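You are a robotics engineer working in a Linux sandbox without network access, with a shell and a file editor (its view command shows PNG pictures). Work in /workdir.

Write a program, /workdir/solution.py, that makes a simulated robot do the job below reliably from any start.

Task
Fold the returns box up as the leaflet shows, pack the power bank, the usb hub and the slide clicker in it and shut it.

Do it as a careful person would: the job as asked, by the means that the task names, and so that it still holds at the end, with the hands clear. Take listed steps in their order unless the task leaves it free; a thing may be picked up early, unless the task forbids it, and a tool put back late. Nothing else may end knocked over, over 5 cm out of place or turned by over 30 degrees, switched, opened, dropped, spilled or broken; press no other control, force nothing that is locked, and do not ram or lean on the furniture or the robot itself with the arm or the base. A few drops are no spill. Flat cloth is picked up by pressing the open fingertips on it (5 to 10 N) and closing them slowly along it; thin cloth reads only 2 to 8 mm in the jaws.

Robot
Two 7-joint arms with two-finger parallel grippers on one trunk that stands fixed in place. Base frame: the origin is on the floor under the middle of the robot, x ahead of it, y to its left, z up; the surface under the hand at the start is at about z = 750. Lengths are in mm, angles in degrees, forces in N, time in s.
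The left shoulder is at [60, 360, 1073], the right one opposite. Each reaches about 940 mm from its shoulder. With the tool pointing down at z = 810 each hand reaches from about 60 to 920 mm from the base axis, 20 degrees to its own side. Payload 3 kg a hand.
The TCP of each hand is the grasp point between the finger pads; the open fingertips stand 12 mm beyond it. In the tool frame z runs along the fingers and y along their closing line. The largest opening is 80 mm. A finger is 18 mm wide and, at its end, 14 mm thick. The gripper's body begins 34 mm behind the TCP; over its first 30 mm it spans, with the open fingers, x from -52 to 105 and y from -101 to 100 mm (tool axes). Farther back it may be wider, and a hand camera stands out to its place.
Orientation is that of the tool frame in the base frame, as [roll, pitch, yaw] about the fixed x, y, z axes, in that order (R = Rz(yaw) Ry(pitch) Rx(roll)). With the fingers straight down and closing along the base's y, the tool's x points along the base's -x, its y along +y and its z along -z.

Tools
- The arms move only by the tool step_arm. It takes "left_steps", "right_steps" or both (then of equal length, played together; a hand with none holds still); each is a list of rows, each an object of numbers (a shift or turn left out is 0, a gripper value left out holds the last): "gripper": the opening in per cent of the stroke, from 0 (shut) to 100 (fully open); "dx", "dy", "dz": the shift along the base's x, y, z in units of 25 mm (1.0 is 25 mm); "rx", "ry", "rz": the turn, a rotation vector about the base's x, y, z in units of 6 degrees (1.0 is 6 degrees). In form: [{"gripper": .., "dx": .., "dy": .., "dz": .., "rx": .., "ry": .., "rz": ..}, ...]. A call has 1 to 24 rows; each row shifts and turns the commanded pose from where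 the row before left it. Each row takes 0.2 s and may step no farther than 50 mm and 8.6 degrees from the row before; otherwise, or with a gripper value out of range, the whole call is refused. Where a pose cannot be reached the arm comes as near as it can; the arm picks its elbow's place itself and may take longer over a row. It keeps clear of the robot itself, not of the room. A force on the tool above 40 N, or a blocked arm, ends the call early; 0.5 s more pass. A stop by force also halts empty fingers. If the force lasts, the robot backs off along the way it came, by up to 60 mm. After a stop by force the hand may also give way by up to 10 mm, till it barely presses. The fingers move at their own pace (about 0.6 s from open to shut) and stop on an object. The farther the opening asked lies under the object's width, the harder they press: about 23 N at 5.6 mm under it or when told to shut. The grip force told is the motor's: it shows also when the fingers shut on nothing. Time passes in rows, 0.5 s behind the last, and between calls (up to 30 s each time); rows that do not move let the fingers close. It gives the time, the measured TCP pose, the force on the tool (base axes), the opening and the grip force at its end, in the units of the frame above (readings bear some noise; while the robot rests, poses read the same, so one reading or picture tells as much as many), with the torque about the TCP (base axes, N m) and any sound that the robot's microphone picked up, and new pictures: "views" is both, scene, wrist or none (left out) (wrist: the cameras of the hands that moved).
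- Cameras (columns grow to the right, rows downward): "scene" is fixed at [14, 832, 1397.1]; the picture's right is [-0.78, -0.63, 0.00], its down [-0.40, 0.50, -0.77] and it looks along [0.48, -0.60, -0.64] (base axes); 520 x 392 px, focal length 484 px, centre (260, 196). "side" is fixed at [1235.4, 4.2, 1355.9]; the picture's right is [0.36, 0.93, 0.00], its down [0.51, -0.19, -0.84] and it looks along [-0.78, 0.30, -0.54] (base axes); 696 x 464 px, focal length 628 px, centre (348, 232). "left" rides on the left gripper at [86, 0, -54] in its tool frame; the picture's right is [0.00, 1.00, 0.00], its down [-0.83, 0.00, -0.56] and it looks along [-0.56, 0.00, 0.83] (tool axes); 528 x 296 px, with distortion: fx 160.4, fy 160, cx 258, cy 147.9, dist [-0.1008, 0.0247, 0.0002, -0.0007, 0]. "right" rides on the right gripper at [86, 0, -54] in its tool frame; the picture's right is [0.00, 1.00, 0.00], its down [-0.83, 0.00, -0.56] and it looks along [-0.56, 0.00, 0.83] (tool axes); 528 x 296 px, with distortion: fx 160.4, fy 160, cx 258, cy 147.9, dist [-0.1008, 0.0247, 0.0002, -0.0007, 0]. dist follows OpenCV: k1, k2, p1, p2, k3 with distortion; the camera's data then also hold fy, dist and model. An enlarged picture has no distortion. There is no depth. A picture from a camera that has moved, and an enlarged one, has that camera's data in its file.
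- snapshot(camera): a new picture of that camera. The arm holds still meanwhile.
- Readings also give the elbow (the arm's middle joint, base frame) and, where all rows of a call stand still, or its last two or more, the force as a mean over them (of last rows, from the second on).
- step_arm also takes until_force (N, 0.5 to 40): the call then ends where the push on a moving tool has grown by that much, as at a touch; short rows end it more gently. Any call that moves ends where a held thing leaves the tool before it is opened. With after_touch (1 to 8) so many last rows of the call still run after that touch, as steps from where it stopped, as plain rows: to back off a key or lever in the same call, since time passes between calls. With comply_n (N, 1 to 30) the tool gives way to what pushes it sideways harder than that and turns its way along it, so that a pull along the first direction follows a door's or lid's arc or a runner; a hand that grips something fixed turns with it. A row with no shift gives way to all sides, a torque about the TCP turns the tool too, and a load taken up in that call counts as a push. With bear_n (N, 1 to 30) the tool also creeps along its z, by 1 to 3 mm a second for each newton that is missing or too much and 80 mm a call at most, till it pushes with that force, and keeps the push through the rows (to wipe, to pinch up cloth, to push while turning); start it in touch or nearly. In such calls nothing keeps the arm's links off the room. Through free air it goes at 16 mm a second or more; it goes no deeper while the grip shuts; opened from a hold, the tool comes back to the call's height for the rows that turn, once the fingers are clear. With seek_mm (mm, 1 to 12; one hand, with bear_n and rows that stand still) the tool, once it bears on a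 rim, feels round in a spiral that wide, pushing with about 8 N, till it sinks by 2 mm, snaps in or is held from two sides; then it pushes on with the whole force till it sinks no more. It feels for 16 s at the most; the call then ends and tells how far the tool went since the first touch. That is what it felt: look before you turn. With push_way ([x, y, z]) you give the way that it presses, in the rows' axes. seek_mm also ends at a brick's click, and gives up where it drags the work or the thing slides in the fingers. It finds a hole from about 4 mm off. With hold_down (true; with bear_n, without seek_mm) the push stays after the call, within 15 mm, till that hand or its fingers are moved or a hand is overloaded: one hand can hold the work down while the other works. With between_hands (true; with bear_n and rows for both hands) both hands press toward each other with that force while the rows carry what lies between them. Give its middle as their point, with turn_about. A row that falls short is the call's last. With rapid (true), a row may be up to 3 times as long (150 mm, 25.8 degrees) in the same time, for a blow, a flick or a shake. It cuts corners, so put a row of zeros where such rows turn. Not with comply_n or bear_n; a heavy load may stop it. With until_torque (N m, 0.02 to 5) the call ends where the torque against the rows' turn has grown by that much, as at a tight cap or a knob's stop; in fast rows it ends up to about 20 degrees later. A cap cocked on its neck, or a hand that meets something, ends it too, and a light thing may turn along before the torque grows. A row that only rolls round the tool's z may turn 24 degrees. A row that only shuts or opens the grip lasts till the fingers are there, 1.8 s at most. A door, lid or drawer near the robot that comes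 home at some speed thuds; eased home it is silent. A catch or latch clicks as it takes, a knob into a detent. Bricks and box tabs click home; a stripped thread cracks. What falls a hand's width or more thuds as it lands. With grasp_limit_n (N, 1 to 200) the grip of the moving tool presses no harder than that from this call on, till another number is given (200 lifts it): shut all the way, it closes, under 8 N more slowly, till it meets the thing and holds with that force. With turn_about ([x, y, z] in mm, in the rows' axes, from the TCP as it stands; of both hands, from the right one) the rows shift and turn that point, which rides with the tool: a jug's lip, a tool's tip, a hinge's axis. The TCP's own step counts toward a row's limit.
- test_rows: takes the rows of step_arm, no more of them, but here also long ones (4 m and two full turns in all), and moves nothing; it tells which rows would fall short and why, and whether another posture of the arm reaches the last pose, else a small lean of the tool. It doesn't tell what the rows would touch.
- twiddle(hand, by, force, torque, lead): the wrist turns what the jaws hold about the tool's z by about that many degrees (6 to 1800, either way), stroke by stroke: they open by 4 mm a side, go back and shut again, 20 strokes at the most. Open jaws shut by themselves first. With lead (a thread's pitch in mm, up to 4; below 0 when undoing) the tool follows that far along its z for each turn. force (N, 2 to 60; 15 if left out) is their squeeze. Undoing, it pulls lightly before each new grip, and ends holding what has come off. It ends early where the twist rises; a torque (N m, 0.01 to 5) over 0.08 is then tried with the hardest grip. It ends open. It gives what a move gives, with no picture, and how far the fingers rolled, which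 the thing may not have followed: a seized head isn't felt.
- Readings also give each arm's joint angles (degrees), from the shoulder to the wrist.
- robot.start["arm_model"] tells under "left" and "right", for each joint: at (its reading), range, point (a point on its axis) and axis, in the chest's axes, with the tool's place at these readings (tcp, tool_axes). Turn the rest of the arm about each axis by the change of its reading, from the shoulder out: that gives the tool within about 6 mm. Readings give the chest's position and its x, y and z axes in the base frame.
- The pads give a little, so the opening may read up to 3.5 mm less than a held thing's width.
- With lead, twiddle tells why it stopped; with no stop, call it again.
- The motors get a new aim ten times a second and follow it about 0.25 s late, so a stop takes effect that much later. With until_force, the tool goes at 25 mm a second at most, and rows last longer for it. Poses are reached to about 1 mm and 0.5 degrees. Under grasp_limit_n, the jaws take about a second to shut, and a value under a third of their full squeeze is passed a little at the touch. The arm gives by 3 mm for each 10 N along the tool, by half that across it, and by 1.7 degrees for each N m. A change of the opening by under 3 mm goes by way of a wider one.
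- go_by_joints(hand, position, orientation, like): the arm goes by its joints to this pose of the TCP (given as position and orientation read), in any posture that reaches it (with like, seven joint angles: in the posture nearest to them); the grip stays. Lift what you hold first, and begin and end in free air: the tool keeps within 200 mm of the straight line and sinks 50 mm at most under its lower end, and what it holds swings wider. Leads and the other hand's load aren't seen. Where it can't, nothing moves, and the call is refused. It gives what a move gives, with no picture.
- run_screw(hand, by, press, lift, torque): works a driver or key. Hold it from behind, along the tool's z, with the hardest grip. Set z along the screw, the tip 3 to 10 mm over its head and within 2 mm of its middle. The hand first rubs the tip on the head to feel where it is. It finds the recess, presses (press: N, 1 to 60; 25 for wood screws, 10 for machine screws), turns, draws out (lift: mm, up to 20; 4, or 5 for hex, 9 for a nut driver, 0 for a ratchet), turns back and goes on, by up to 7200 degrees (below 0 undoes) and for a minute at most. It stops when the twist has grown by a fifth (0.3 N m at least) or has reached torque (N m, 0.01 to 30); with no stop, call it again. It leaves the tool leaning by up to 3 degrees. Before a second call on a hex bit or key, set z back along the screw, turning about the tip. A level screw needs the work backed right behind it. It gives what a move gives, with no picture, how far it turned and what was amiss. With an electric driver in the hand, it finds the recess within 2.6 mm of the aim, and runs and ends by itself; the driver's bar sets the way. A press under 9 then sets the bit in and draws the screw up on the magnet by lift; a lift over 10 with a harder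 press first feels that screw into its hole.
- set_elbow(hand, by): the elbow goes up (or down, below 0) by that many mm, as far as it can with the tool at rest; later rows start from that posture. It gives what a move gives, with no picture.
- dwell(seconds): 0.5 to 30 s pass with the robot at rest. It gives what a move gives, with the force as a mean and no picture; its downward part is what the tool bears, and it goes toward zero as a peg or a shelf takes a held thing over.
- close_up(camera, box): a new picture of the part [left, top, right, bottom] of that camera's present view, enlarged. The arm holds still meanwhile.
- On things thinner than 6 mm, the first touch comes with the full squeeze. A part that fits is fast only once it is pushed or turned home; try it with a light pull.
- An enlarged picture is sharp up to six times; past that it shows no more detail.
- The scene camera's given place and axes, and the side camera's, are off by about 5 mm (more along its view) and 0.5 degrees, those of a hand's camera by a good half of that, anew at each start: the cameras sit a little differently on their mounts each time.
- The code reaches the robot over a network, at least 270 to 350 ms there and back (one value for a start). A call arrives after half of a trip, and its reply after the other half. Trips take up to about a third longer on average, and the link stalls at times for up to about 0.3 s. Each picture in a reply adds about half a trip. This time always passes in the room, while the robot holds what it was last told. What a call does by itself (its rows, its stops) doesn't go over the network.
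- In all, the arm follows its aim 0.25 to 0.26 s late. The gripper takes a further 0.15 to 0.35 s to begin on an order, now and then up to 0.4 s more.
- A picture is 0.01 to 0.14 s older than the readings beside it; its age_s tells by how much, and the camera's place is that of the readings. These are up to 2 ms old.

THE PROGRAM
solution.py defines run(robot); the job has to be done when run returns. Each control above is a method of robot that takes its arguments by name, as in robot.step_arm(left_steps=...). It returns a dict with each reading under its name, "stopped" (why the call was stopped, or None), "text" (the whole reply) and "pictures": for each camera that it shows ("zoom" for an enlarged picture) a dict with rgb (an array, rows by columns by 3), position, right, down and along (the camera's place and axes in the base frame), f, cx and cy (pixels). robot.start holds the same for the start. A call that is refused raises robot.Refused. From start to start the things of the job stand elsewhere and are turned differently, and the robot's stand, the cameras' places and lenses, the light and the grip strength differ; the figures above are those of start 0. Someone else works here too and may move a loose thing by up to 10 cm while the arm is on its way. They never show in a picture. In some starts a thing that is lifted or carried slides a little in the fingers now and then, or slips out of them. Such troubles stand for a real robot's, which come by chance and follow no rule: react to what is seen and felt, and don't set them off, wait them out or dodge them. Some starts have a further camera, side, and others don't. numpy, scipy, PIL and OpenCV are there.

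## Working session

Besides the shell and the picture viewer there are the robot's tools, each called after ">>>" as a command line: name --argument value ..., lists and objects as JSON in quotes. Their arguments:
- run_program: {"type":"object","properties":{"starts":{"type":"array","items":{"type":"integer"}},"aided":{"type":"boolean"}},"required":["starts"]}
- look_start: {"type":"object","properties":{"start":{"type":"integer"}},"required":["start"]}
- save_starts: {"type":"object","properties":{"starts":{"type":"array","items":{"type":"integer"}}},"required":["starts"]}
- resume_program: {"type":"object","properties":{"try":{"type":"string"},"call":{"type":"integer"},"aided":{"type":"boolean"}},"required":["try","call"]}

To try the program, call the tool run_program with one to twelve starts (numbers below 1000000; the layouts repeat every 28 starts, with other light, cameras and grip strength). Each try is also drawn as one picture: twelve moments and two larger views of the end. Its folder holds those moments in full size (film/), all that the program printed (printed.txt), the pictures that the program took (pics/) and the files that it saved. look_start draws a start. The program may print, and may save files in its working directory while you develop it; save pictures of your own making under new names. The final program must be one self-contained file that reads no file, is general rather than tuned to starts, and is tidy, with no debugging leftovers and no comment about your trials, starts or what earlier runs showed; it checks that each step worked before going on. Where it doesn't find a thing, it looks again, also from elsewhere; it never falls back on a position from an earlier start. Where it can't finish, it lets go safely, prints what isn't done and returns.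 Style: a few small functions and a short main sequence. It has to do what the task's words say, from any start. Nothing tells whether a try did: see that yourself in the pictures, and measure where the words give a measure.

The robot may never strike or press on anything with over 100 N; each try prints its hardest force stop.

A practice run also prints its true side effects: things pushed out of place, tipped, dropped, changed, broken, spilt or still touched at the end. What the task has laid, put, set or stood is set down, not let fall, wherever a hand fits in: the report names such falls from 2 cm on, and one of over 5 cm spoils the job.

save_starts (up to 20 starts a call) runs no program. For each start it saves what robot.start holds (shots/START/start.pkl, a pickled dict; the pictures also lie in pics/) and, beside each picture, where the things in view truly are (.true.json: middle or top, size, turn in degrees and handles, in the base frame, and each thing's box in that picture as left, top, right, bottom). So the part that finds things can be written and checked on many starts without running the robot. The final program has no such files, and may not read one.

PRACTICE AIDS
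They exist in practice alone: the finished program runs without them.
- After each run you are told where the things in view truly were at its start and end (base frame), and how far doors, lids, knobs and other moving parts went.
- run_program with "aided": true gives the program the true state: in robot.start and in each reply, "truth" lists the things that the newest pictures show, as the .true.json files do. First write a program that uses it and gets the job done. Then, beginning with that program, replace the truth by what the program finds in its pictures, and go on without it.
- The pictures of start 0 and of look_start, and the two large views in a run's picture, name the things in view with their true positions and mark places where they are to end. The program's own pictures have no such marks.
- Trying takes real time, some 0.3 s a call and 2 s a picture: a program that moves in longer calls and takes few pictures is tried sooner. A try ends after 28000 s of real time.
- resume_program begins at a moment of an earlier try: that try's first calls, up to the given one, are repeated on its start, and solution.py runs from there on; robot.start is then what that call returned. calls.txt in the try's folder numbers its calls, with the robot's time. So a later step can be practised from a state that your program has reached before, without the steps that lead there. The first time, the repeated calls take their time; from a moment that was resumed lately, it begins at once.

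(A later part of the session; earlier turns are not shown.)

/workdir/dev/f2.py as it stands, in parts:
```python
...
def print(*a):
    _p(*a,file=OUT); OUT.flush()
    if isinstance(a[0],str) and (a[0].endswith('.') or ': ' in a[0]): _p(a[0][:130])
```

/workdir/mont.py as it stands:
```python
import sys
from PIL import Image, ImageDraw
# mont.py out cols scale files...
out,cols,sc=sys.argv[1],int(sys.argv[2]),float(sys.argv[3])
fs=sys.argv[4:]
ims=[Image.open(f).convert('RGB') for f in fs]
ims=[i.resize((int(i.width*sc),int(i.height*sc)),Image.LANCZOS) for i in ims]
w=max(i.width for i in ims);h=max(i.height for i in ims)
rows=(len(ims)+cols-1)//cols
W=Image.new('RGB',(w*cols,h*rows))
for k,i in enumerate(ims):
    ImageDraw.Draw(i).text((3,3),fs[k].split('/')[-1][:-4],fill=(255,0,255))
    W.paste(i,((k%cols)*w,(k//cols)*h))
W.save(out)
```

```bash
cd /workdir && cat src/c_steps.py
```

```text
# ---------------------------------------------------------------- ways to handle card

OVER_TIPPED = 190  # A height that clears the box when it lies tipped back.


def press(arms, box, hand, u, v, axes, gap=80, force=18, level=3):
    """Holds the card down with the fingertips."""
    on = box.touch((u, v, level), axes, gap, -Z)
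    if box.tipped:
        arms.travel(OVER_TIPPED, **{hand: on.shifted(40 * Z)})
        arms.move(mm=4, **{hand: on.shifted(7 * Z)})
    else:
        arms.travel(**{hand: on.shifted(7 * Z)})
    arms.move(mm=1.5, rest=2, **{hand: on.shifted(-4 * Z)})
    arms.bear(hand, force)
    if arms.pose(hand).point[2] < on.point[2] - 5:
        raise Trouble("the fingertips missed the card")


def pinch(arms, hand, pose, gap=50, grip=HARD, over=80):
    """Straddles an upright panel from above and shuts on it."""
    arms.travel(over, **{hand: pose.opened(gap)})
    closing = [pose.opened(g) for g in (50, 38, 26, 16, 8, 0) if g < gap]
    arms.move(rest=2 if grip == HARD else 6, grip=grip, **{hand: closing})
    if not 1 < arms.gap(hand) < 15:
        raise Trouble("the panel is not in the fingers")


def sweep(crease, length, angle, lean, gap, yaw=180, deep=14, bite=0):
    """The pose whose fingers' sides hold a panel at that angle; the crease's x points outward."""
    along, under, finger = cos_sin(angle), cos_sin(angle - 90), cos_sin(90 - lean)
    x, z = (length - bite) * along + 1.5 * under - deep * (finger if angle < 90 - lean else along)
    axes = upright(yaw, (lean, 0))
    return crease.tip((x, 0, z + 1.5), axes, gap, edge=-9 * np.sign(axes[0, 0]))


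def fold(arms, hand, crease, length, start, top, gap, leans, yaw=180, overhangs=False, hold=25):
    """Takes a panel by its raised or overhanging edge, bends it to `top` and holds it there to set the crease."""
    def at(angle, bite=0):
        lean = np.interp(angle, [100, 150], leans)
        room = length * cos_sin(angle)[1] - 2.5 - 18 * cos_sin(lean)[1]
        return sweep(crease, length, angle, lean, gap, yaw, 14 if overhangs or angle > 45 else min(14, room), bite)

    if start < 40:
        arms.travel(62, **{hand: at(start, -10).shifted(6 * Z)})
        arms.move(mm=2, rest=1, **{hand: [at(start, -10), at(start, 2)]})
    else:
        start -= 15
        arms.travel(75, **{hand: at(start, -3)})
    angle = min(top + 4, 162)
    rise = [at(a, max(0, 1 - (a - start) / 15)) for a in np.arange(start + 3, angle - 2, 4)]
    arms.move(rest=2, **{hand: rise + [at(angle)]})
    for _ in range(3):
        step = at(top + 1).point - at(top).point
        short = (at(top).point - arms.pose(hand).point) @ step / (step @ step)
        if short < 1.5:
            break
        angle += min(5, short)
        arms.move(mm=2, rest=2, **{hand: at(angle)})
    arms.wait(hold)
    arms.move(**{hand: [at(a) for a in np.arange(top - 5, top / 2 - 6, -6)]})


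def slide_blank(arms, box, goal):
    """Slides the flat blank over the table under both hands' fingertips."""
    def at(share, height):
        place = box.toward(goal, share)
        return {"left": place.tip((40, 200, height), upright(-90), 0),
                "right": place.tip((-72, -160, height), upright(90), 0)}

    arms.travel(50, **at(0, 10))
    arms.move(mm=1.5, rest=2, **at(0, -1))
    arms.follow([at(share, -1) for share in (0.25, 0.5, 0.75, 1)], mm=1.4)
    arms.move(mm=5, **at(1, 20))


def slide_tray(arms, box, goal):
    """Takes the tray by its front wall and slides it to the goal."""
    def at(share):
        return box.toward(goal, share).tip((0, -73, 34), upright(180), 0)

    pinch(arms, "right", at(0), 40)
    count = int(abs(goal.yaw - box.yaw) + np.linalg.norm(goal.origin - box.origin) / 2) // 5 + 3
    arms.move(right=[at(share).shifted(Z) for share in np.linspace(0, 1, count)] + [at(1)])
    arms.let_go("right", 36)


# ---------------------------------------------------------------- folding the box up

def raise_far_panels(arms, box):
    """Pins the far side and far wing and tilts the rest of the blank, which leaves both raised."""
    def at(angle, bite):
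        return sweep(box.child(SIDE, 10, 180), 254.6, angle, 25, 70, bite=bite)

    press(arms, box, "left", 124, 150, upright(-180, (8, 0)), force=20)
    arms.travel(right=at(0, -10))
    arms.move(mm=2, rest=1, right=at(0, 1))
    arms.move(right=[at(a, 2) for a in [1, 2, 3, 4.5, *range(6, 45, 2)]])
    arms.wait(8)
    arms.move(right=[at(a, 2) for a in np.linspace(44, 21, 7)])
    arms.move(right=[at(a, 0) for a in np.linspace(19, 0, 8)] + [at(0, -10)],
              left=[arms.aim["left"].shifted(z * Z) for z in range(5, 50, 5)])


def fold_near_side(arms, box):
    press(arms, box, "left", 60, 45, upright(-90, (0, 25)), gap=40, force=21)
    fold(arms, "right", box.child(-SIDE, -10, 180), 51.4, box["near side"], 151, 70, (25, 10), overhangs=True)


def fold_far_side(arms, box):
    press(arms, box, "right", -55, -20, upright(0, (0, -15)), gap=40, force=20)
    fold(arms, "left", box.child(SIDE, 10), 51.4, box["far side"], 151, 70, (8, 10), yaw=0)


def fold_ear(arms, box, hand, side, end, start):
    """Pinches an ear of an upright side and swings it in."""
    def at(angle):
        cos, sin = cos_sin(angle)
        return box.tip((side * (SIDE - 50 * sin), end * (EAR + 50 * cos), 29), upright(end * (side * angle - 90)), 0)

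    pinch(arms, hand, at(start))
    arms.move(**{hand: [at(a) for a in np.linspace(start, 151, 25)[1:]]})
    arms.wait(20)
    arms.move(**{hand: [at(a) for a in np.linspace(151, 90, 9)[1:]]})
    arms.let_go(hand, 30)


def fold_ears(arms, box, hand, end):
    for side, name in ((1, "far"), (-1, "near")):
        angle = box[f"{name} {'front' if end < 0 else 'back'} ear"]
        if angle < 60:
            fold_ear(arms, box, hand, side, end, angle)


def fold_front_ears(arms, box):
    press(arms, box, "left", 0, 215, upright(-90), force=16)
    fold_ears(arms, box, "right", -1)


def fold_back_ears(arms, box):
    press(arms, box, "right", 0, -165, upright(90, (0, -15)), force=16)
    fold_ears(arms, box, "left", 1)


def raise_front(arms, box):
    """Tips the tray back by its far side to get behind the front strip's edge, and raises that."""
    wall = box.tip((SIDE, 42, 25), upright(-90, (0, 20)), 0)

    def tipped(angle):
        return wall.swung(box.point(0, WALL, 1.5), -box.axes[:, 0], angle)

    def at(angle, bite=0):
        return sweep(box.child(25, -WALL, -90), 107.5, angle, 20, 80, deep=17, bite=bite)

    pinch(arms, "left", wall)
    arms.move(left=[tipped(a) for a in np.linspace(0, 9, 5)])
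    arms.travel(right=at(14, -12))
    arms.move(mm=2, rest=1, right=at(14, 2.5))
    arms.move(left=[tipped(a) for a in np.linspace(9, 0, 7)], right=[at(a, 2.5) for a in np.linspace(14, 21, 7)])
    arms.move(rest=3, right=[at(a, max(0, 2.5 - (a - 21) / 15)) for a in np.linspace(24, 82, 17)])
    arms.move(right=[at(a) for a in np.linspace(80, 38, 7)] + [at(38, -20)])
    arms.let_go("left", 50)


def strip_way(angle):
    """The v and z of the way in which a panel of the front strip points, when turned up by this angle."""
    return cos_sin(180 - angle)


def jaws(box, inner, lean, gap):
    """The hand astride the front wall, leaning toward the lid, with its inner fingertip at that v and z."""
    return box.tip((0, *(inner - cos_sin(-lean) * gap / 2)), upright(0, (0, lean)), gap)


def behind(box, wall):
    """The inner finger's back against the end of the strip when the front wall stands at this angle."""
    inner = wall + box["wall top"] + box["inner wall"]
    end = HIGH * strip_way(wall) + 6.8 * strip_way(wall + box["wall top"]) + 49.6 * strip_way(inner)
    v, z = end + 1.5 * strip_way(inner - 90) - 13.5 * strip_way(max(90, inner))
    return box.tip((0, v - WALL - 48, z), upright(0), 60)


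def astride(box, wall, gap=80, clear=0):
    """The outer fingertip behind the top of the front wall when that stands at this angle."""
    top = vec(-WALL - clear, 1.5) + HIGH * strip_way(wall) + 1.5 * strip_way(wall - 90)
    return jaws(box, top - 13 * strip_way(max(66, wall)) + gap * cos_sin(32), -32, gap)


def rolling(box, angle, gap):
    """The inner fingertip on the inner wall when that points at this angle."""
    crease = vec(np.interp(angle, [150, 190], [-WALL - 12, -WALL]), 52.6) + 6.8 * strip_way(min(188, angle / 2 + 75))
    pad = crease + np.interp(angle, [195, 235], [35, 41]) * strip_way(angle) + 0.5 * strip_way(angle - 90)
    return jaws(box, pad, np.interp(angle, [216, 243], [0, 20]), gap)


def squeezing(box, gap):
    """The leaning hand with its outer finger on the upright front wall."""
    return jaws(box, vec(-86.8, 28.5) + gap * cos_sin(-20), 20, gap)


def roll_front(arms, box):
    """Pushes the front wall up from however it stands, rolls the inner wall over the ears and locks it."""
    start, bend = box["front wall"], box["wall top"] + box["inner wall"]
    press(arms, box, "left", 0, 180, upright(-90, (0, 20)), force=20)
    if start > 80:
        arms.travel(right=squeezing(box, 36).opened(52))
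    elif bend > 75:
        arms.travel(120, right=astride(box, start, clear=16))
        arms.move(mm=3, rest=3, right=[astride(box, a) for a in np.linspace(start, 90, 4)]
                  + [astride(box, 90, gap) for gap in range(75, 38, -6)])
        arms.move(mm=2, deg=2.5, rest=3, right=[rolling(box, a, 39) for a in (218, 225, 231, 237, 243)])
    else:
        arms.travel(120, right=behind(box, start - 8))
        arms.move(rest=1, right=[behind(box, a) for a in np.linspace(start, 86, 9)]
                  + [rolling(box, a, 60) for a in np.arange(90 + max(0, bend), 196, 7)])
        arms.move(mm=2, deg=2.5, rest=3,
                  right=[rolling(box, a, np.interp(a, [195, 229], [60, 39.5])) for a in range(201, 244, 7)])
    if arms.force("right")[2] < 10:
        arms.correct("right")
    pinch_tabs(arms, box)


def squeeze(arms, box, push):
    """Shuts the jaws on the rolled wall bit by bit, the hand following with that push; true if it came together."""
    arms.move(mm=3, rest=1, right=squeezing(box, arms.gap("right")).opened(None))
    gap, give, inward = 100, 0, box.axes[:, 1]
    while 17.5 < arms.gap("right") < gap - 1.5:
        gap = arms.gap("right")
        give += (arms.force("right") @ inward - push) / 4
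        goal = squeezing(box, max(gap - 7, 18)).shifted(give * inward)
        with suppress(Slip):
            arms.move(mm=1.5, rest=4, right=goal.opened(gap - 9 if gap > 25 else 0))
    return arms.gap("right") <= 17.5


def pinch_tabs(arms, box):
    """Squeezes the inner wall upright and, with a lighter grip, draws its tabs down into their slots."""
    for push in (0, 2, 4, 7, 10):
        with suppress(Slip):
            if squeeze(arms, box, push):
                arms.move(rest=4, right=arms.aim["right"].opened(0))
                arms.move(rest=3, grip=10, right=arms.aim["right"])
                arms.move(mm=1, rest=2, right=arms.aim["right"].shifted(-9 * Z))
        arms.move(rest=3, grip=HARD, right=arms.aim["right"].opened(arms.gap("right") + 4))
        if arms.clicks >= 2:
            break
    arms.move(rest=3, right=squeezing(box, 36).shifted(4 * Z))
    arms.let_go("right", 70)


def seat_tabs(arms, box):
    """Presses on the top of the front wall till its tabs click home."""
    arms.travel(right=box.tip((0, -72, 62), upright(90), 70))
    arms.move(mm=1.5, rest=2, until=18, right=box.tip((0, -72, 44), upright(90)))
    arms.move(mm=10, right=arms.aim["right"].shifted(30 * Z))


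def raise_flap(arms, box):
    """Pins the flap and tilts the rest of the box, held lightly by its near side, which leaves the flap raised."""
    side = box.tip((-SIDE, -35, 28), upright(90, (0, -18)), 0)

    def at(angle):
        return side.swung(box.point(0, FLAP, 1.5), -box.axes[:, 0], angle).shifted(box.axes[:, 1] * angle / 30)

    press(arms, box, "left", 0, 289, upright(-90, (0, 25)))
    pinch(arms, "right", side, grip=9)
    arms.move(right=[at(a) for a in np.linspace(0, 46, 24)])
    arms.wait(8)
    arms.move(right=[at(a) for a in np.linspace(46, 12, 15)])
    arms.move(right=[at(a) for a in np.linspace(11, 0, 10)],
              left=[arms.aim["left"].shifted(z * Z) for z in range(5, 55, 5)])
    arms.let_go("right", 50)


def raise_back(arms, box):
    """Feels for the flap's raised edge, swings back wall and lid upright by it, and lets them spring back."""
    def at(wall, lid, bite=0):
        v, z = HIGH * cos_sin(wall) + (FLAP - 127.7) * cos_sin(wall + lid)
        angle, lean = wall + lid + box["flap"], np.interp(wall, [0, 15], [12, 22])
        room = z + 42.4 * cos_sin(angle)[1] - 2.5 - 18 * cos_sin(lean)[1]
        return sweep(box.child(0, WALL + v, 90), 42.4, angle, lean, 80, deep=min(16, room), bite=bite).shifted(z * Z)

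    wall, lid = box["back wall"], box["lid"]
    press(arms, box, "right", 0, -75, upright(90, (0, -40)), force=16, level=54)
    arms.travel(box.height() + 10, left=at(wall, lid, -12).shifted(6 * Z))
    arms.move(mm=2, rest=1, left=[at(wall, lid, -12), at(wall, lid, -5)])
    arms.move(mm=0.8, until=3, left=at(wall, lid, 5))
    touch = (at(wall, lid).point - arms.pose("left").point) @ box.axes[:, 1]
    arms.bear("right", 18)
    rise = [at(wall + a, max(lid, min(a, 9)), touch + np.interp(a, [0, 4, 20, 60], [0.5, 2.5, 2.5, 0]))
            for a in np.r_[0.3, 0.8, 1.5, 2.5, 4, 6, 9:90 - wall:4]]
    arms.move(rest=2, left=rise + [at(90, 14), at(90, 22)])
    arms.wait(20)
    arms.move(left=[at(a, 6) for a in np.linspace(90, 38, 14)] + [at(38, 6, -20)])
    arms.move(mm=10, right=arms.aim["right"].shifted(30 * Z), left=arms.aim["left"].shifted(70 * Z))


def rock(arms, box):
    """Holds the box lightly by its near side and rocks it from its base onto its back wall, or back again."""
    def at(angle):
        return box.tip((-SIDE, -15, 32), upright(90, (0, -18)), 0).swung(box.point(0, WALL, 1.5), -box.axes[:, 0], angle)

    pinch(arms, "right", at(box["base"]), grip=9, over=OVER_TIPPED)
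    arms.move(right=[at(a) for a in np.linspace(box["base"], 0 if box.tipped else 35, 18)])
    arms.let_go("right", 50)


def fold_on_lid(arms, *how, **more):
    """Folds a panel of the held lid; the hands then rise slowly, so that the tipped box does not rock over."""
    fold(arms, *how, **more)
    arms.move(mm=3, **{hand: arms.aim[hand].shifted(45 * Z) for hand in HANDS})


def fold_far_wing(arms, box):
    """The wings are bent only just past upright: their spring is what holds the lid shut."""
    press(arms, box, "right", -38, 222, upright(0, (-20, 0)), gap=60)
    fold_on_lid(arms, "left", box.child(WING, 214), 44, box["far wing"], 100, 30, (8, 8), hold=10)


def fold_near_wing(arms, box):
    press(arms, box, "left", 56, 262, upright(-90, (0, 22)), gap=24, force=20)
    fold_on_lid(arms, "right", box.child(-WING, 210, 180), 44, box["near wing"], 102, 20, (25, 25), overhangs=True, hold=10)


def fold_flap(arms, box):
    """The flap is bent nearly double, so that it stays turned in enough to pass the front wall."""
    press(arms, box, "right", 0, 160, upright(90, (0, -5)))
    fold_on_lid(arms, "left", box.child(0, FLAP, 90), 42.4, box["flap"], 165, 70, (10, 23))


# ---------------------------------------------------------------- shutting it

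def tuck_lid(arms, box):
    """Pushes both wings in and carries the lid down between the fingertips."""
    def at(wall, lid, share=1, clear=0):
        poses = {}
        for hand, side, name in zip(HANDS, (-1, 1), ("near wing", "far wing")):
            angle = box[name] + share * (97 - box[name])
            out, depth = 23 * cos_sin(angle) + 1.5 * cos_sin(angle - 90)
            v, z = (WALL, 1.5) + HIGH * cos_sin(wall) + 116 * cos_sin(wall + lid) + depth * cos_sin(wall + lid + 90)
            axes = turn(Z, 15 * side) @ upright(90, (45 * side, 0))
            poses[hand] = box.touch((side * (WING + out + clear), v, z), axes, 0, -side * X)
        return poses

    start = box["back wall"], box["lid"]
    way = np.array([start, (start[0] + 14, start[1] + 4), (76, 27), (84, 35), (85, 48), (83, 66), (81, 84)])
    arms.travel(230, **at(*start, 0, 30))
    arms.follow([at(*start, 0, 2)], mm=7)
    arms.follow([at(*start, share) for share in np.linspace(0, 1, 10)], rest=2)
    arms.follow([at(*(a + share * (b - a))) for a, b in zip(way, way[1:]) for share in np.linspace(0, 1, 7)[1:]], rest=1)
    arms.follow([at(*way[-1], 1, 30)], mm=4)


def guide_flap(arms, box):
    """One fingertip holds the lid while the other pushes the flap off the front wall and starts it down inside."""
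    inward = box.axes @ vec(0, *cos_sin(9))
    arms.travel(110, right=box.tip((0, -37, 81), upright(180, (0, -9)), 80))
    arms.move(mm=1.5, until=4, right=arms.aim["right"].shifted(-18 * Z))
    arms.bear("right", 10)
    for gap in (75, 70, 65, 61):
        with suppress(Slip):
            arms.move(mm=1.5, rest=1, right=arms.aim["right"].shifted(2.3 * inward).opened(gap))
    with suppress(Slip):
        arms.move(mm=1, rest=1, until=10, right=arms.aim["right"].shifted(-6 * Z))
    arms.let_go("right", 72)


def push_lid(arms, box):
    """Pushes the lid down; false if its flap comes to stand on the front wall."""
    arms.travel(130, right=box.tip((0, -52, 100), upright(90), 80))
    arms.move(mm=2.5, rest=2, until=12, right=box.tip((0, -52, 53.5), upright(90)))
    return arms.pose("right").point[2] < TABLE + 92


def press_lid(arms, box):
    """Brings the lid level with the walls and holds it there to set the creases."""
    if not push_lid(arms, box):
        guide_flap(arms, box)
        push_lid(arms, box)
    arms.wait(10)
    arms.move(mm=4, right=arms.aim["right"].shifted(30 * Z))
```

```bash
cd /workdir && cat src/d_main.py; cat mk.sh pr.sh; ls dev; ls runs | tail -30
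```

```text
# ---------------------------------------------------------------- the items

SHOULDER = vec(60, -360, TABLE)


def within_reach(eyes, place):
    """Whether an upright hand gets there, and keeps clear of the leaflet."""
    x, y, _ = place.origin
    return np.linalg.norm(place.origin - SHOULDER) < 770 and (x < eyes.edge + 345 or y < -110)


def room(eyes, item, points):
    """How far the points keep from the other items and from the tray."""
    solids = [item_solid(other, eyes.places[other.name]) for other in ITEMS if other is not item]
    if eyes.box["wall top"] > 45:
        solids.append(np.array([eyes.box.point(u, v, 0) for u in (-116, 116) for v in (-92, 92)]))
    hulls = [cv2.convexHull(solid[:, :2].astype(np.float32)) for solid in solids]
    return min(-cv2.pointPolygonTest(hull, point[:2].tolist(), True) for hull in hulls for point in points)


def drag(arms, above, by):
    """Comes down on an item from that pose and drags it under the fingertips."""
    arms.travel(60, right=above)
    if arms.move(mm=1, until=4, right=above.shifted(-17 * Z)):
        arms.bear("right", 7)
        arms.move(mm=1.5, right=arms.aim["right"].shifted(by))
    arms.move(mm=10, right=arms.aim["right"].shifted(40 * Z))


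def draw_in(arms, place):
    """Drags an item toward the robot with a leaning hand."""
    track = Frame(*place.origin[:2], heading(SHOULDER - place.origin))
    track = Frame(*place.point(25 * place.axes[:, 0] @ track.axes[:, 0], 0, 0)[:2], track.yaw)
    length = max(70, np.linalg.norm(place.origin - SHOULDER) - 730)
    drag(arms, track.touch((0, 0, 30), upright(0, (33, 0)), 0, -Z), length * track.axes[:, 0])


def draw_clear(arms, eyes, item):
    """Drags the item away from whatever leaves no room for the fingers, and not toward the table's edges."""
    def merit(by):
        goal = Frame(*(place.origin + by)[:2], place.yaw)
        safe = within_reach(eyes, goal) and goal.origin[0] > eyes.edge + 55 and goal.origin[1] > -345
        return safe, sum(room(eyes, item, flanks + share * by) for share in (0.3, 0.6, 1))

    place = eyes.places[item.name]
    flanks = np.array([place.point(x, side * item.width / 2, 0) for x in range(-48, 49, 16) for side in (-1, 1)])
    ways = [turn(Z, angle) @ X * 50 for angle in range(0, 360, 15)]
    drag(arms, place.tip((0, 0, 30), upright(0), 0), max(ways, key=merit))


def hover(arms, eyes, item):
    """Brings the right hand over the item, wherever it has got to, and returns its place."""
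    for _ in range(8):
        place = eyes.places[item.name]
        floor, fingers = eyes.floor(place), [place.point(0, side * (item.width / 2 + 18), 0) for side in (-1, 1)]
        if not within_reach(eyes, place):
            draw_in(arms, place)
        elif not floor and room(eyes, item, fingers) < 11:
            draw_clear(arms, eyes, item)
        else:
            arms.travel(right=place.tip((0, 0, 62 if floor else 46), upright(0), 76))
            seen, match = fit_item([eyes.shoot("right", item_solid(item, place))], item, place, floor)
            if match > 0.45:
                eyes.places[item.name] = seen
                if np.linalg.norm(seen.origin - place.origin) < 10 and abs(seen.yaw - place.yaw) < 12:
                    return seen
                continue
        eyes.find(item)
    raise Trouble(f"the hand does not get over the {item.name}")


def pick(arms, eyes, item):
    """Takes the item in the right hand, and returns the opening at which it is held."""
    place = hover(arms, eyes, item)
    floor = eyes.floor(place)
    arms.move(rest=2, right=place.tip((0, 0, 62 if floor else 32), upright(0), item.width + (10 if floor else 22)))
    if arms.move(mm=5, until=10, right=place.tip((0, 0, floor + 7), upright(0))):
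        if not floor:
            draw_clear(arms, eyes, item)
        raise Trouble(f"the fingers met something beside the {item.name}")
    arms.move(rest=6, grip=12, right=arms.aim["right"].opened(0))
    if not 12 < arms.gap("right") < item.width + 5:
        raise Trouble(f"the {item.name} is not in the fingers")
    return arms.gap("right")


def carry(arms, eyes, item, goal, nudge=0):
    """Carries the item low over the table, sets it down at the goal and nudges it to the goal's left."""
    width, floor = pick(arms, eyes, item), eyes.floor(goal)
    if floor and eyes.box.local(arms.aim["right"].point)[1] < -150:
        arms.travel(38, exact=False, right=goal.tip((-150, 0, 38), upright(0)))
    arms.travel(68 if floor else 38, right=goal.tip((0, 0, floor + 32), upright(0)))
    down, aside = goal.tip((0, 0, floor + 6.5), upright(0)), nudge * goal.axes[:, 1]
    arms.move(mm=4, rest=1, until=12, right=down)
    if nudge and arms.pose("right").point[2] < down.point[2] + 5:
        down = arms.aim["right"]
        arms.move(mm=3, rest=1, right=[down.shifted(by) for by in (1.5 * Z, 1.5 * Z + aside, aside)])
    if abs(arms.gap("right") - width) > 6:
        raise Trouble(f"the {item.name} has left the fingers")
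    arms.let_go("right", width + 6)
    eyes.places[item.name] = goal


def free_spot(eyes, item):
    """A place at the table's right end with room for the item and the fingers."""
    others = np.array([place.point(x, 0, 0) for name, place in eyes.places.items() if name != item.name
                       for x in (-35, 0, 35)])
    for x in np.arange(max(eyes.edge + 60, 380), 810, 10):
        spot = Frame(x, -330, 90)
        if (abs(spot.local(others)[:, :2]) > (90, 84)).any(1).all():
            return spot
    raise Trouble(f"there is no room to put the {item.name} aside")


# ---------------------------------------------------------------- the job

# Each step, and for each crease that it moves, the least angle that will do and the usual one.
TRAY = ((raise_far_panels, {"far side": (9, 17), "far wing": (9, 17)}),
        (fold_near_side, {"near side": (82, 90), "near front ear": (-90, -25), "near back ear": (-90, -25)}),
        (fold_far_side, {"far side": (82, 90), "far front ear": (-90, -25), "far back ear": (-90, -25)}),
        (fold_front_ears, {"near front ear": (60, 90), "far front ear": (60, 90)}),
        (fold_back_ears, {"near back ear": (60, 90), "far back ear": (60, 90)}),
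        (raise_front, {"front wall": (18, 35)}))
BACK = ((raise_flap, {"flap": (11, 18)}),
        (raise_back, {"back wall": (36, 44), "lid": (-10, 7), "flap": (0, 23)}))
LID = ((fold_far_wing, {"far wing": (45, 58)}),
       (fold_near_wing, {"near wing": (45, 58)}),
       (fold_flap, {"flap": (96, 102)}))
SHUT = ((tuck_lid, {"back wall": (75, 88), "lid": (60, 75), "near wing": (75, 88), "far wing": (75, 88)}),
        (press_lid, {"lid": (84, 90)}))


def handle(arms, eyes, item, *how):
    """Carries the item; if it slips, finds it and tries again, unless it lies in the tray where no fingers fit."""
    for _ in range(6):
        packed = eyes.floor(eyes.places[item.name])
        if attempt(carry, arms, eyes, item, *how):
            return
        eyes.find(item)
        if packed and eyes.floor(eyes.places[item.name]):
            return
    raise Trouble(f"the {item.name} could not be moved")


def clear_table(arms, eyes):
    """Puts the items aside, out of the way of the blank."""
    for item in sorted(ITEMS, key=lambda item: eyes.places[item.name].origin[0]):
        if eyes.places[item.name].origin[1] > -300:
            handle(arms, eyes, item, free_spot(eyes, item))
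    eyes.look()


def tip(arms, eyes, back):
    """Tips the box back, so that its lid lies on the table, or stands it on its base again."""
    for _ in range(4):
        if eyes.box.tipped == back:
            return
        attempt(rock, arms, eyes.box)
        eyes.box = eyes.box.rocked()
        eyes.look()
    raise Trouble("the box could not be rocked over")


def slide(arms, eyes, goal, slack):
    """Slides the box, flat or folded, to within so many mm of the goal."""
    for _ in range(6):
        along, across, _ = abs(goal.local(eyes.box.origin))
        if along < slack and across < 25 and abs(eyes.box.yaw - goal.yaw) < slack / 3:
            return
        tip(arms, eyes, False)
        attempt(slide_tray if eyes.box["wall top"] > 45 else slide_blank, arms, eyes.box, goal)
        eyes.box = eyes.box.changed(place=goal)
        eyes.look()
    raise Trouble("the box could not be slid into place")


def edge_place(eyes):
    """Where the box's near side and near wing overhang the table's edge."""
    inset = np.interp(eyes.edge, [400, 480], [110, 90])
    return Frame(eyes.edge + inset, np.interp(eyes.edge, [267, 330, 400, 480], [-25, 0, 30, 55]), 0)


def inner_place(eyes):
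    """Where the whole box lies on the table, and not too near the robot."""
    return Frame(np.clip(470, eyes.edge + 115, eyes.edge + 175), 25, -3)


def work(arms, eyes, steps, place=None):
    """Takes each step, with the box at that place, and again if its creases are not seen to stand as they should."""
    for step, creases in steps:
        for _ in range(3):
            if place:
                slide(arms, eyes, place, 18)
            corners = eyes.box.point(-141, -45, 0), eyes.box.point(-141, 220, 0)
            if step in (fold_near_side, fold_near_wing) and corners[step is fold_near_wing][0] > eyes.edge - 10:
                slide(arms, eyes, edge_place(eyes), 7)
            tip(arms, eyes, steps is LID)
            attempt(step, arms, eyes.box)
            eyes.look({panel: usual for panel, (_, usual) in creases.items()})
            if all(eyes.box[panel] >= least for panel, (least, _) in creases.items()):
                break
        else:
            raise Trouble(f"{step.__name__.replace('_', ' ')} did not work")


def prepare(arms, eyes):
    """Finds the things, makes room and brings the blank to the table's edge."""
    eyes.find_all()
    clear_table(arms, eyes)
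    slide(arms, eyes, edge_place(eyes), 20)
    eyes.calibrate()
    slide(arms, eyes, edge_place(eyes), 7)


def lock_front(arms, eyes):
    """Rolls the front wall till both tabs have been heard to click and it is seen to stay up."""
    for _ in range(4):
        attempt(roll_front, arms, eyes.box)
        eyes.look({"front wall": 90, "wall top": 80, "inner wall": 100})
        if eyes.box["front wall"] > 80:
            attempt(seat_tabs, arms, eyes.box)
            eyes.look({"front wall": 90, "wall top": 86, "inner wall": 94})
            if arms.clicks >= 2 and eyes.box["front wall"] > 80:
                return
    raise Trouble("the front wall's tabs did not click home")


def fold_up(arms, eyes):
    """Folds in the leaflet's order: sides, ears, front wall, back wall, then the lid's wings and flap."""
    work(arms, eyes, TRAY)
    lock_front(arms, eyes)
    slide(arms, eyes, edge_place(eyes), 7)
    work(arms, eyes, BACK, edge_place(eyes))
    work(arms, eyes, LID, edge_place(eyes))
    tip(arms, eyes, False)


def pack(arms, eyes):
    """Sets the items down side by side in the tray, and looks whether all three lie in it."""
    slide(arms, eyes, inner_place(eyes), 18)
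    inside = []
    for _ in range(3):
        for item, u, nudge in zip(ITEMS, (-47, 18, 52), (0, 23, 0)):
            if item not in inside:
                handle(arms, eyes, item, eyes.box.child(u, 2, 90), nudge)
                eyes.look()
        inside = eyes.packed()
        if len(inside) == len(ITEMS):
            return
    raise Trouble("not all three items lie in the box")


def shut(arms, eyes):
    """Turns the box so that each hand has a wing before it, and shuts the lid."""
    work(arms, eyes, SHUT, Frame(max(eyes.edge + 115, 420), 0, -90))


def run(robot):
    arms = Arms(robot)
    eyes = Eyes(arms)
    stages = [(prepare, "laid out"), (fold_up, "folded up"), (pack, "packed"), (shut, "shut")]
    for k, (stage, _) in enumerate(stages):
        if not attempt(stage, arms, eyes):
            print("Not done: the box is not " + ", not ".join(state for _, state in stages[k:]) + ".")
            return
    print("The box is folded up, packed and shut.")
#!/bin/bash
cat "$@" > /workdir/solution.py && python3 -m py_compile /workdir/solution.py
#!/bin/sh
# pr.sh RUNPREFIX [from-pattern] [width]
for d in runs/$1*; do echo $d; sed -e "s/'//g" -e 's/\.0,/,/g; s/  */ /g' $(ls $d/out.txt $d/printed.txt 2>/dev/null | head -1) | sed -n "/${2:-.}/,\$p" | cut -c1-${3:-170}; done
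aid.py
air.py
air2.py
core.py
dry.py
dry2.py
e1.py
e10.py
e11.py
e12.py
e13.py
e14.py
e15.py
e16.py
e17.py
e2.py
e3.py
e4.py
e5.py
e6.py
e7.py
e8.py
e9.py
edge.py
ends.py
f1.py
f2.py
fk.py
fl.py
ht.py
lay.py
lay2.py
lib0.py
m1.py
mv.py
o1.py
o2.py
o3.py
o4.py
o5.py
off.py
off10.py
off2.py
off3.py
off4.py
off5.py
off6.py
off7.py
off8.py
off9.py
orc.py
pl.py
r1.py
r2.py
rect.py
st.py
st2.py
steps.py
steps_054.py
t1.py
t2.py
t3.py
top.py
vis0.py
vis1.py
vis2.py
vis3.py
vis4.py
vis5.py
w0.py
w1.py
w2.py
x1.py
077_start7
077_start9
078_start0
078_start3
078_start7
078_start9
079_start1
079_start10
079_start11
079_start14
079_start15
079_start16
079_start2
079_start22
079_start4
079_start5
079_start6
079_start8
080_start1048
080_start1049
080_start1053
080_start1054
080_start1055
080_start1056
080_start1057
080_start1059
080_start1060
080_start1061
080_start1062
080_start1063
```

```bash
cd /workdir && ls runs/080_start1055 runs/080_start1055/pics | head -150; cat runs/080_start1055/printed.txt; cat dev/w2.py dev/f2.py dev/o5.py dev/off.py
```

```text
runs/080_start1055:
calls.txt
film
film.png
pics
printed.txt
solution.py

runs/080_start1055/pics:
000_left.json
000_left.png
000_right.json
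000_right.png
000_scene.json
000_scene.png
000_side.json
000_side.png
002_zoom.json
002_zoom.png
003_zoom.json
003_zoom.png
006_zoom.json
006_zoom.png
010_zoom.json
010_zoom.png
025_zoom.json
025_zoom.png
040_zoom.json
040_zoom.png
055_zoom.json
055_zoom.png
056_zoom.json
056_zoom.png
073_zoom.json
073_zoom.png
074_zoom.json
074_zoom.png
077_zoom.json
077_zoom.png
081_zoom.json
081_zoom.png
085_zoom.json
085_zoom.png
087_zoom.json
087_zoom.png
089_zoom.json
089_zoom.png
093_zoom.json
093_zoom.png
098_zoom.json
098_zoom.png
099_zoom.json
099_zoom.png
103_zoom.json
103_zoom.png
105_zoom.json
105_zoom.png
115_zoom.json
115_zoom.png
116_zoom.json
116_zoom.png
135_zoom.json
135_zoom.png
136_zoom.json
136_zoom.png
157_zoom.json
157_zoom.png
158_zoom.json
158_zoom.png
181_zoom.json
181_zoom.png
182_zoom.json
182_zoom.png
209_zoom.json
209_zoom.png
210_zoom.json
210_zoom.png
237_zoom.json
237_zoom.png
238_zoom.json
238_zoom.png
255_zoom.json
255_zoom.png
256_zoom.json
256_zoom.png
283_zoom.json
283_zoom.png
284_zoom.json
284_zoom.png
292_zoom.json
292_zoom.png
293_zoom.json
293_zoom.png
304_zoom.json
304_zoom.png
305_zoom.json
305_zoom.png
324_zoom.json
324_zoom.png
325_zoom.json
325_zoom.png
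345_zoom.json
345_zoom.png
346_zoom.json
346_zoom.png
356_zoom.json
356_zoom.png
357_zoom.json
357_zoom.png
377_zoom.json
377_zoom.png
378_zoom.json
378_zoom.png
396_zoom.json
396_zoom.png
397_zoom.json
397_zoom.png
418_zoom.json
418_zoom.png
419_zoom.json
419_zoom.png
429_zoom.json
429_zoom.png
430_zoom.json
430_zoom.png
441_zoom.json
441_zoom.png
442_zoom.json
442_zoom.png
445_zoom.json
445_zoom.png
458_zoom.json
458_zoom.png
459_zoom.json
459_zoom.png
463_zoom.json
463_zoom.png
473_zoom.json
473_zoom.png
475_zoom.json
475_zoom.png
476_zoom.json
476_zoom.png
478_zoom.json
478_zoom.png
481_zoom.json
481_zoom.png
496_zoom.json
496_zoom.png
497_zoom.json
carry: stopped in row 7 (right hand): the held thing left the tool; the commanded pose is now the measured one
shut: the box is not to be seen as it should be
Not done: the box is not shut.

# ---- dev wrapper: logs truth beside the estimates
import pickle
np.set_printoptions(precision=1, suppress=True, linewidth=200)
JOINTS=False; T={}; LOG=[]; N=[0]; TAG=['start']; PICS=[]; MOVES=[]
def note(r):
    for t in r.get('truth') or []: T[t['name'].replace('returns box ','').replace('left ','near ').replace('right ','far ').replace('lid w','w').replace('lid f','f')]=t
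_call=Arms.call
def _c(self,control,**a):
    r=_call(self,control,**a); note(r); N[0]+=1
    if control in('step_arm','go_by_joints','dwell'): MOVES.append((TAG[0],N[0],control,a,{k:v for k,v in r.items() if k not in('pictures','truth')},{h:self.aim[h].point for h in HANDS}))
    if control=='close_up': PICS.append((a['camera'],r['pictures']['zoom']))
    return r
Arms.call=_c
def tbox():
    b=T['returns box']; return Box(*b['centre'][:2],b['yaw'],{k:T[k]['now'] for k in PANELS if k in T})
def rec(eyes,tag):
    LOG.append(dict(tag=tag,n=N[0],views=list(PICS),T=dict(T),est=(eyes.box.origin,eyes.box.yaw,eyes.box.angles),cams={h:(c.error,c.white) for h,c in eyes.cameras.items()})); PICS.clear()
    pickle.dump(LOG,open('log.pkl','wb')); pickle.dump(MOVES,open('moves.pkl','wb'))
_look=Eyes.look
def _l(self,angles=None):
    old=self.box
    try: _look(self,angles)
    finally: rec(self,TAG[0])
    b=self.box; t=tbox() if 'returns box' in T else b
    print(TAG[0],N[0],round(self.arms.reading['clock']),b.origin[:2],round(b.yaw,1),'err',(b.origin-t.origin)[:2],' '.join(f"{''.join(w[0] for w in k.split()) if ' ' in k else k}:{b[k]:.0f}/{t[k]:.0f}" for k in PANELS if k in (angles or {}) or abs(b[k]-old[k])>6 or abs(b[k]-t[k])>12),'clk',self.arms.clicks,*([[round(self.arms.reading[h+'_joint angles'][k]) for k in(0,1,2,4)] for h in HANDS] if JOINTS else []))
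Eyes.look=_l
def wrap(cls,name):
    f=getattr(cls,name)
    def g(self,*a):
        try: r=f(self,*a)
        finally: rec(self,name)
        print(name,N[0],self.edge,{k[:5]:np.r_[p.origin[:2],p.yaw].round().tolist() for k,p in self.places.items()},len(r) if name=='packed' else ''); return r
    setattr(cls,name,g)
for n in('find','find_all','packed'): wrap(Eyes,n)
_fi=fit_item
def fit_item(v,item,place,floor=0):
    p,m=_fi(v,item,place,floor); print(' hover',item.name,N[0],round(m,2),(p.origin-place.origin)[:2],(p.origin-T[item.name]['centre'])[:2] if item.name in T else ''); return p,m
_attempt=attempt
SPY={}
def attempt(step,arms,*a):
    TAG[0]=step.__name__; old=arms.move
    if step.__name__ in SPY:
        hand,keys=SPY[step.__name__]; box=a[0]
        def mv(*aa,**k):
            r=old(*aa,**k)
            if hand in k:
                if T: arms.call('snapshot',camera='scene')
                p=arms.pose(hand); b=tbox() if T else box
                print('  ',N[0],'tip',box.local(p.point+12*p.axes[:,2])[1:],'gap',arms.gap(hand),arms.reading[hand+'_grasp_force'],'F',(arms.force(hand)@box.axes)[1:],np.array([b[k] for k in keys]),box.local(b.origin)[:2],arms.clicks)
            return r
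        arms.move=mv
    try: return _attempt(step,arms,*a)
    finally: arms.move=old

_p=print; OUT=open('out.txt','w')
def print(*a):
    _p(*a,file=OUT); OUT.flush()
    if isinstance(a[0],str) and (a[0].endswith('.') or ': ' in a[0]): _p(a[0][:130])

_l2 = Eyes.look
def _l3(self, angles=None):
    _l2(self, angles)
    if TAG[0] in ('raise_back', 'rock', 'fold_far_wing', 'fold_near_wing', 'fold_flap') and T:
        self.arms.call('snapshot', camera='scene')
        S = dict(zip(PANELS, self.box.solids()))
        print('   errs', *[(k, (S[k].mean(0) - T[k]['centre'])) for k in ('lid', 'back wall', 'wall top') if k in T], 'bw', round(self.box['back wall']), T['back wall']['now'], 'lid', round(self.box['lid']), T['lid']['now'], 'true tilt', round(math.degrees(math.asin(np.clip((T['returns box']['centre'][2] - 751.5) / 76.5, -1, 1)))))
Eyes.look = _l3
_wait = Arms.wait
def _w(self, s):
    _wait(self, s)
    if TAG[0] in ('raise_back', 'fold_far_wing', 'fold_near_wing', 'fold_flap') and T:
        self.call('snapshot', camera='scene')
        if 'side' in self.robot.start['pictures']: self.call('snapshot', camera='side')
        print('   hold', N[0], self.force('left'), self.force('right'), {k: T[k]['now'] for k in ('back wall', 'lid', 'flap', 'near wing', 'far wing') if k in T}, 'z', T['returns box']['centre'][2])
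Arms.wait = _w
import sys, json, glob, os
import numpy as np
from PIL import Image
sys.path.insert(0,'/workdir')
import solution as S
np.set_printoptions(precision=1, suppress=True, linewidth=200)
def load(run):
    out=[]
    for f in sorted(glob.glob(run+'/pics/*_zoom.json'),key=lambda f:int(os.path.basename(f).split('_')[0])):
        d=json.load(open(f)); d['rgb']=np.asarray(Image.open(f[:-5]+'.png').convert('RGB')); d['n']=int(os.path.basename(f).split('_')[0]); out.append(d)
    return out
def homes(pics):
    return [(a,b) for a,b in zip(pics,pics[1:]) if abs(a['position'][1]-520)<8 and abs(a['position'][0]-440)<8 and abs(b['position'][1]+340)<8]
def cams(pics):
    c={h:S.Camera() for h in S.HANDS}
    S.View(c['left'],pics[0]); S.View(c['right'],pics[1]); return c
if __name__=='__main__':
    run=sys.argv[1]; pics=load(run); hs=homes(pics)
    print([a['n'] for a,b in hs])
```

View /workdir/runs/080_start1055/film.png

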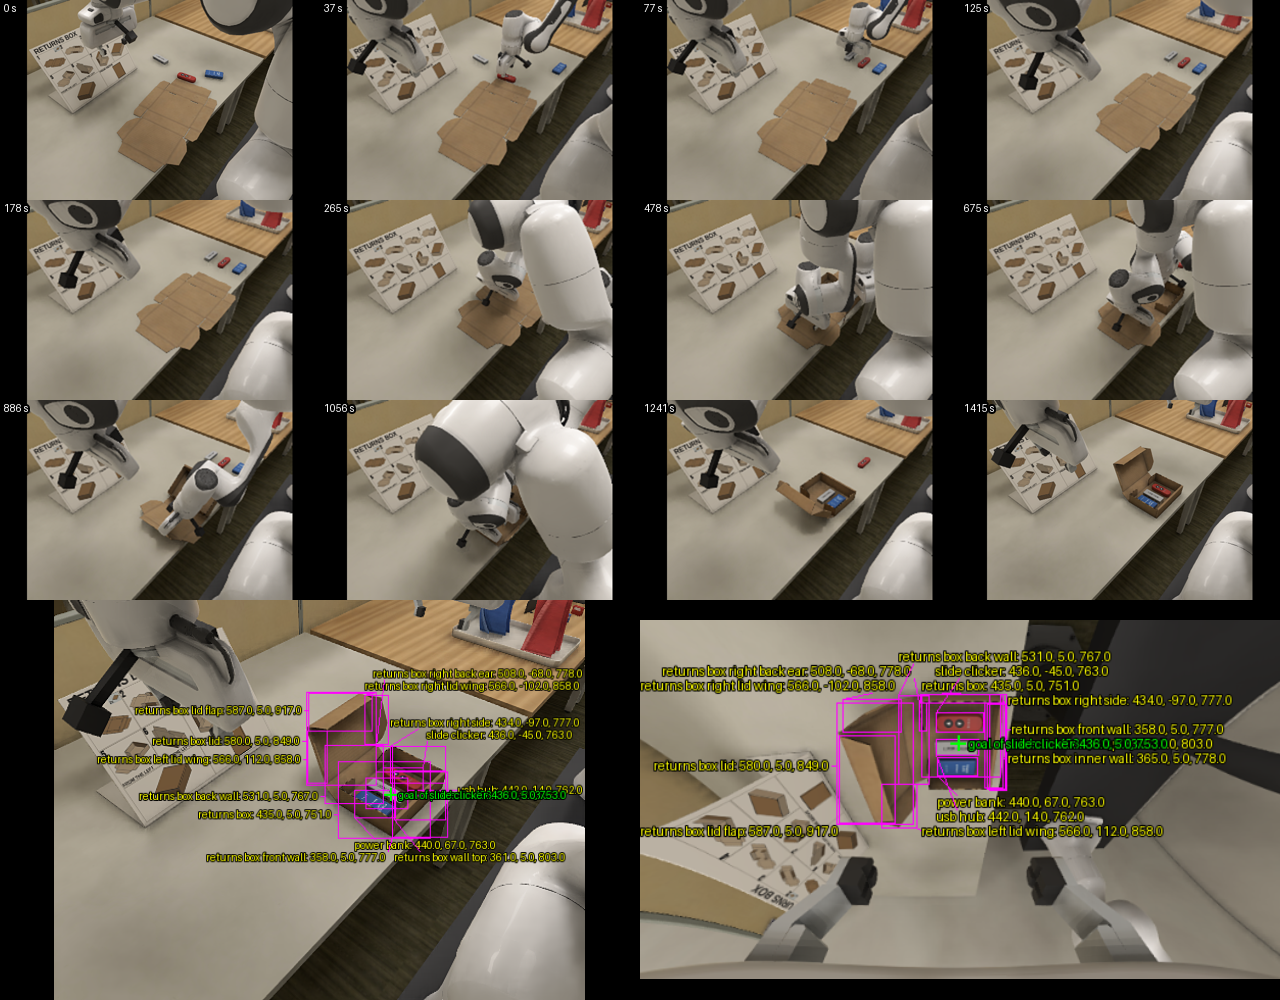

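```bash
cd /workdir && tail -60 runs/080_start1055/calls.txt | cut -c1-220; ls runs/080_start1055/pics | tail -40 | tr '\n' ' '
```

```text
455 1275.8 s step_arm
456 1276.9 s go_by_joints
457 1278.4 s go_by_joints
458 1278.8 s close_up
459 1279.4 s close_up
460 1284.2 s step_arm
461 1284.5 s close_up
462 1289.4 s step_arm
463 1290.5 s step_arm
464 1293.2 s step_arm
465 1298.8 s step_arm
466 1300.1 s step_arm
467 1302.2 s step_arm
468 1303.6 s step_arm
469 1307.5 s step_arm
470 1308.5 s go_by_joints
471 1310.0 s go_by_joints
472 1310.4 s close_up
473 1311.0 s close_up
474 1317.8 s step_arm
475 1318.9 s step_arm
476 1320.8 s step_arm
477 1324.1 s step_arm
478 1329.8 s step_arm
479 1333.3 s step_arm
480 1335.7 s step_arm
481 1340.6 s step_arm
482 1341.9 s go_by_joints
483 1343.1 s go_by_joints
484 1343.5 s close_up
485 1344.0 s close_up
486 1350.8 s step_arm
487 1351.9 s step_arm
488 1356.9 s step_arm
489 1367.8 s dwell
490 1370.3 s step_arm
491 1374.8 s step_arm
492 1376.1 s go_by_joints
493 1377.1 s go_by_joints
494 1377.5 s close_up
495 1378.0 s close_up
496 1381.7 s step_arm
497 1382.0 s close_up
498 1382.6 s close_up
499 1385.5 s step_arm
500 1385.8 s close_up
501 1390.6 s step_arm
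502 1391.0 s close_up
503 1391.5 s close_up
504 1394.4 s step_arm
505 1394.7 s close_up
506 1399.5 s step_arm
507 1399.9 s close_up
508 1400.5 s close_up
509 1403.4 s step_arm
510 1403.7 s close_up
511 1407.2 s step_arm
512 1410.3 s step_arm
513 1412.0 s step_arm
514 1415.0 s step_arm
497_zoom.json 497_zoom.png 500_zoom.json 500_zoom.png 513_zoom.json 513_zoom.png 514_zoom.json 514_zoom.png 516_zoom.json 516_zoom.png 528_zoom.json 528_zoom.png 529_zoom.json 529_zoom.png 540_zoom.json 540_zoom.png 541_zoom.json 541_zoom.png 551_zoom.json 551_zoom.png 552_zoom.json 552_zoom.png 554_zoom.json 554_zoom.png 555_zoom.json 555_zoom.png 557_zoom.json 557_zoom.png 559_zoom.json 559_zoom.png 560_zoom.json 560_zoom.png 562_zoom.json 562_zoom.png 564_zoom.json 564_zoom.png 565_zoom.json 565_zoom.png 567_zoom.json 567_zoom.png 
```

```bash
cd /workdir && P=runs/080_start1055/pics; python3 mont.py v/m.png 4 0.6 $P/528_zoom.png $P/529_zoom.png $P/540_zoom.png $P/541_zoom.png $P/551_zoom.png $P/552_zoom.png $P/554_zoom.png $P/555_zoom.png; python3 -c "
from PIL import Image; print(Image.open('v/m.png').size)"
```

```text
(1264, 354)
```

View /workdir/v/m.png

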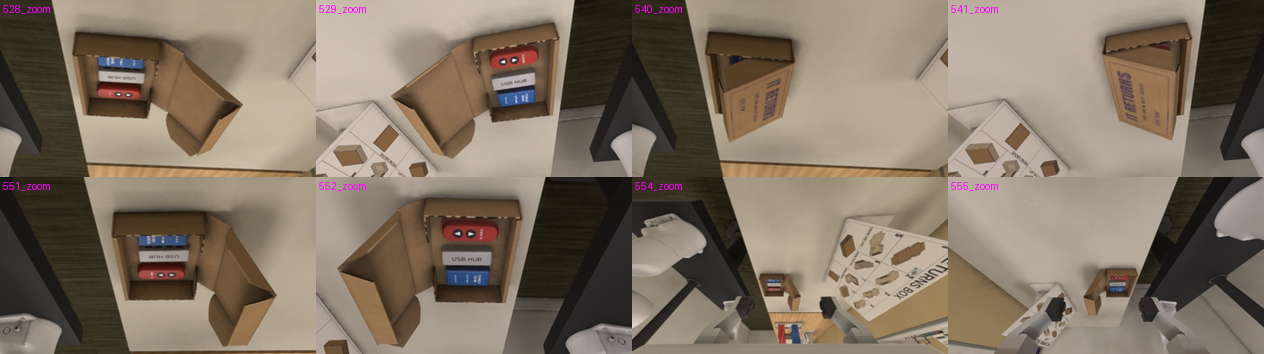

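```bash
cd /workdir && for r in runs/079_* runs/078_*; do echo -n "$(basename $r) "; grep -hE "^(tuck_lid|press_lid)" $r/out.txt | sed -e 's/.*err \[[^]]*\]//' | tr '\n' '|'; echo; done; for r in runs/079_* runs/078_*; do echo -n "$(basename $r) "; grep -hE -A1 "^(raise_back|rock) " $r/out.txt | grep errs | sed -e 's/.* bw/bw/' | tr '\n' '|'; echo; done
```

```text
079_start1  bw:88/35 lid:75/77 nw:88/88 fw:88/88 clk 2| bw:88/35 lid:91/92 clk 2|
079_start10  bw:88/88 lid:76/75 nw:88/88 fw:88/88 clk 2| lid:91/92 clk 2|
079_start11  bw:91/39 lid:72/73 nw:88/88 fw:88/88 clk 2| bw:91/39 lid:87/89 clk 2|
079_start14  bw:89/38 lid:75/75 nw:88/88 fw:88/88 clk 2| bw:89/38 lid:92/89 clk 2|
079_start15  bw:92/38 lid:70/72 nw:88/88 fw:88/88 clk 2| bw:92/38 lid:90/88 clk 2|
079_start16  bw:91/38 lid:71/71 nw:88/88 fw:88/88 clk 2| bw:91/38 lid:88/89 clk 2|
079_start2  bw:90/37 lid:74/74 nw:88/88 fw:88/88 clk 2| lid:91/89 clk 2|
079_start22  bw:91/39 lid:75/75 nw:88/88 fw:88/88 clk 2| bw:91/39 lid:88/89 clk 2|
079_start4  bw:90/37 lid:74/75 nw:88/88 fw:88/88 clk 2| bw:90/37 lid:89/90 clk 2|
079_start5  bw:91/90 lid:72/72 nw:88/88 fw:88/88 clk 2| lid:90/89 clk 2|
079_start6  bw:87/38 lid:79/79 nw:88/88 fw:88/88 clk 2| bw:87/38 lid:96/93 clk 2|
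079_start8  bw:91/39 lid:72/73 nw:88/88 fw:88/87 clk 2| bw:91/39 lid:88/89 clk 2|
078_start0  bw:92/40 lid:73/74 nw:88/88 fw:88/88 clk 2| bw:92/40 lid:90/89 clk 2|
078_start3  bw:90/90 lid:72/71 nw:88/88 fw:88/88 clk 2| lid:92/90 clk 2|
078_start7  bw:88/39 lid:72/72 nw:88/88 fw:88/87 clk 2| bw:88/39 lid:97/91 clk 2|
078_start9  bw:91/90 lid:75/74 nw:88/88 fw:88/88 clk 2| lid:90/90 clk 2|
079_start1 
079_start10 
079_start11 
079_start14 
079_start15 
079_start16 
079_start2 
079_start22 
079_start4 
079_start5 
079_start6 
079_start8 
078_start0 bw 46 -0.1 lid 4 7.3 true tilt 0|bw 39 39.5 lid 6 5.7 true tilt 39|bw 35 38.6 lid 10 4.4 true tilt 0|
078_start3 bw 47 44.0 lid 4 8.2 true tilt 0|bw 40 39.7 lid 7 6.6 true tilt 39|bw 37 38.7 lid 4 5.3 true tilt 0|
078_start7 bw 45 43.9 lid 8 8.2 true tilt 0|bw 39 39.5 lid 7 6.6 true tilt 39|bw 34 38.9 lid 11 5.1 true tilt 0|
078_start9 bw 39 -0.5 lid 13 10.4 true tilt 0|bw 37 38.0 lid 9 10.4 true tilt 38|bw 36 36.5 lid 3 7.1 true tilt 0|
```

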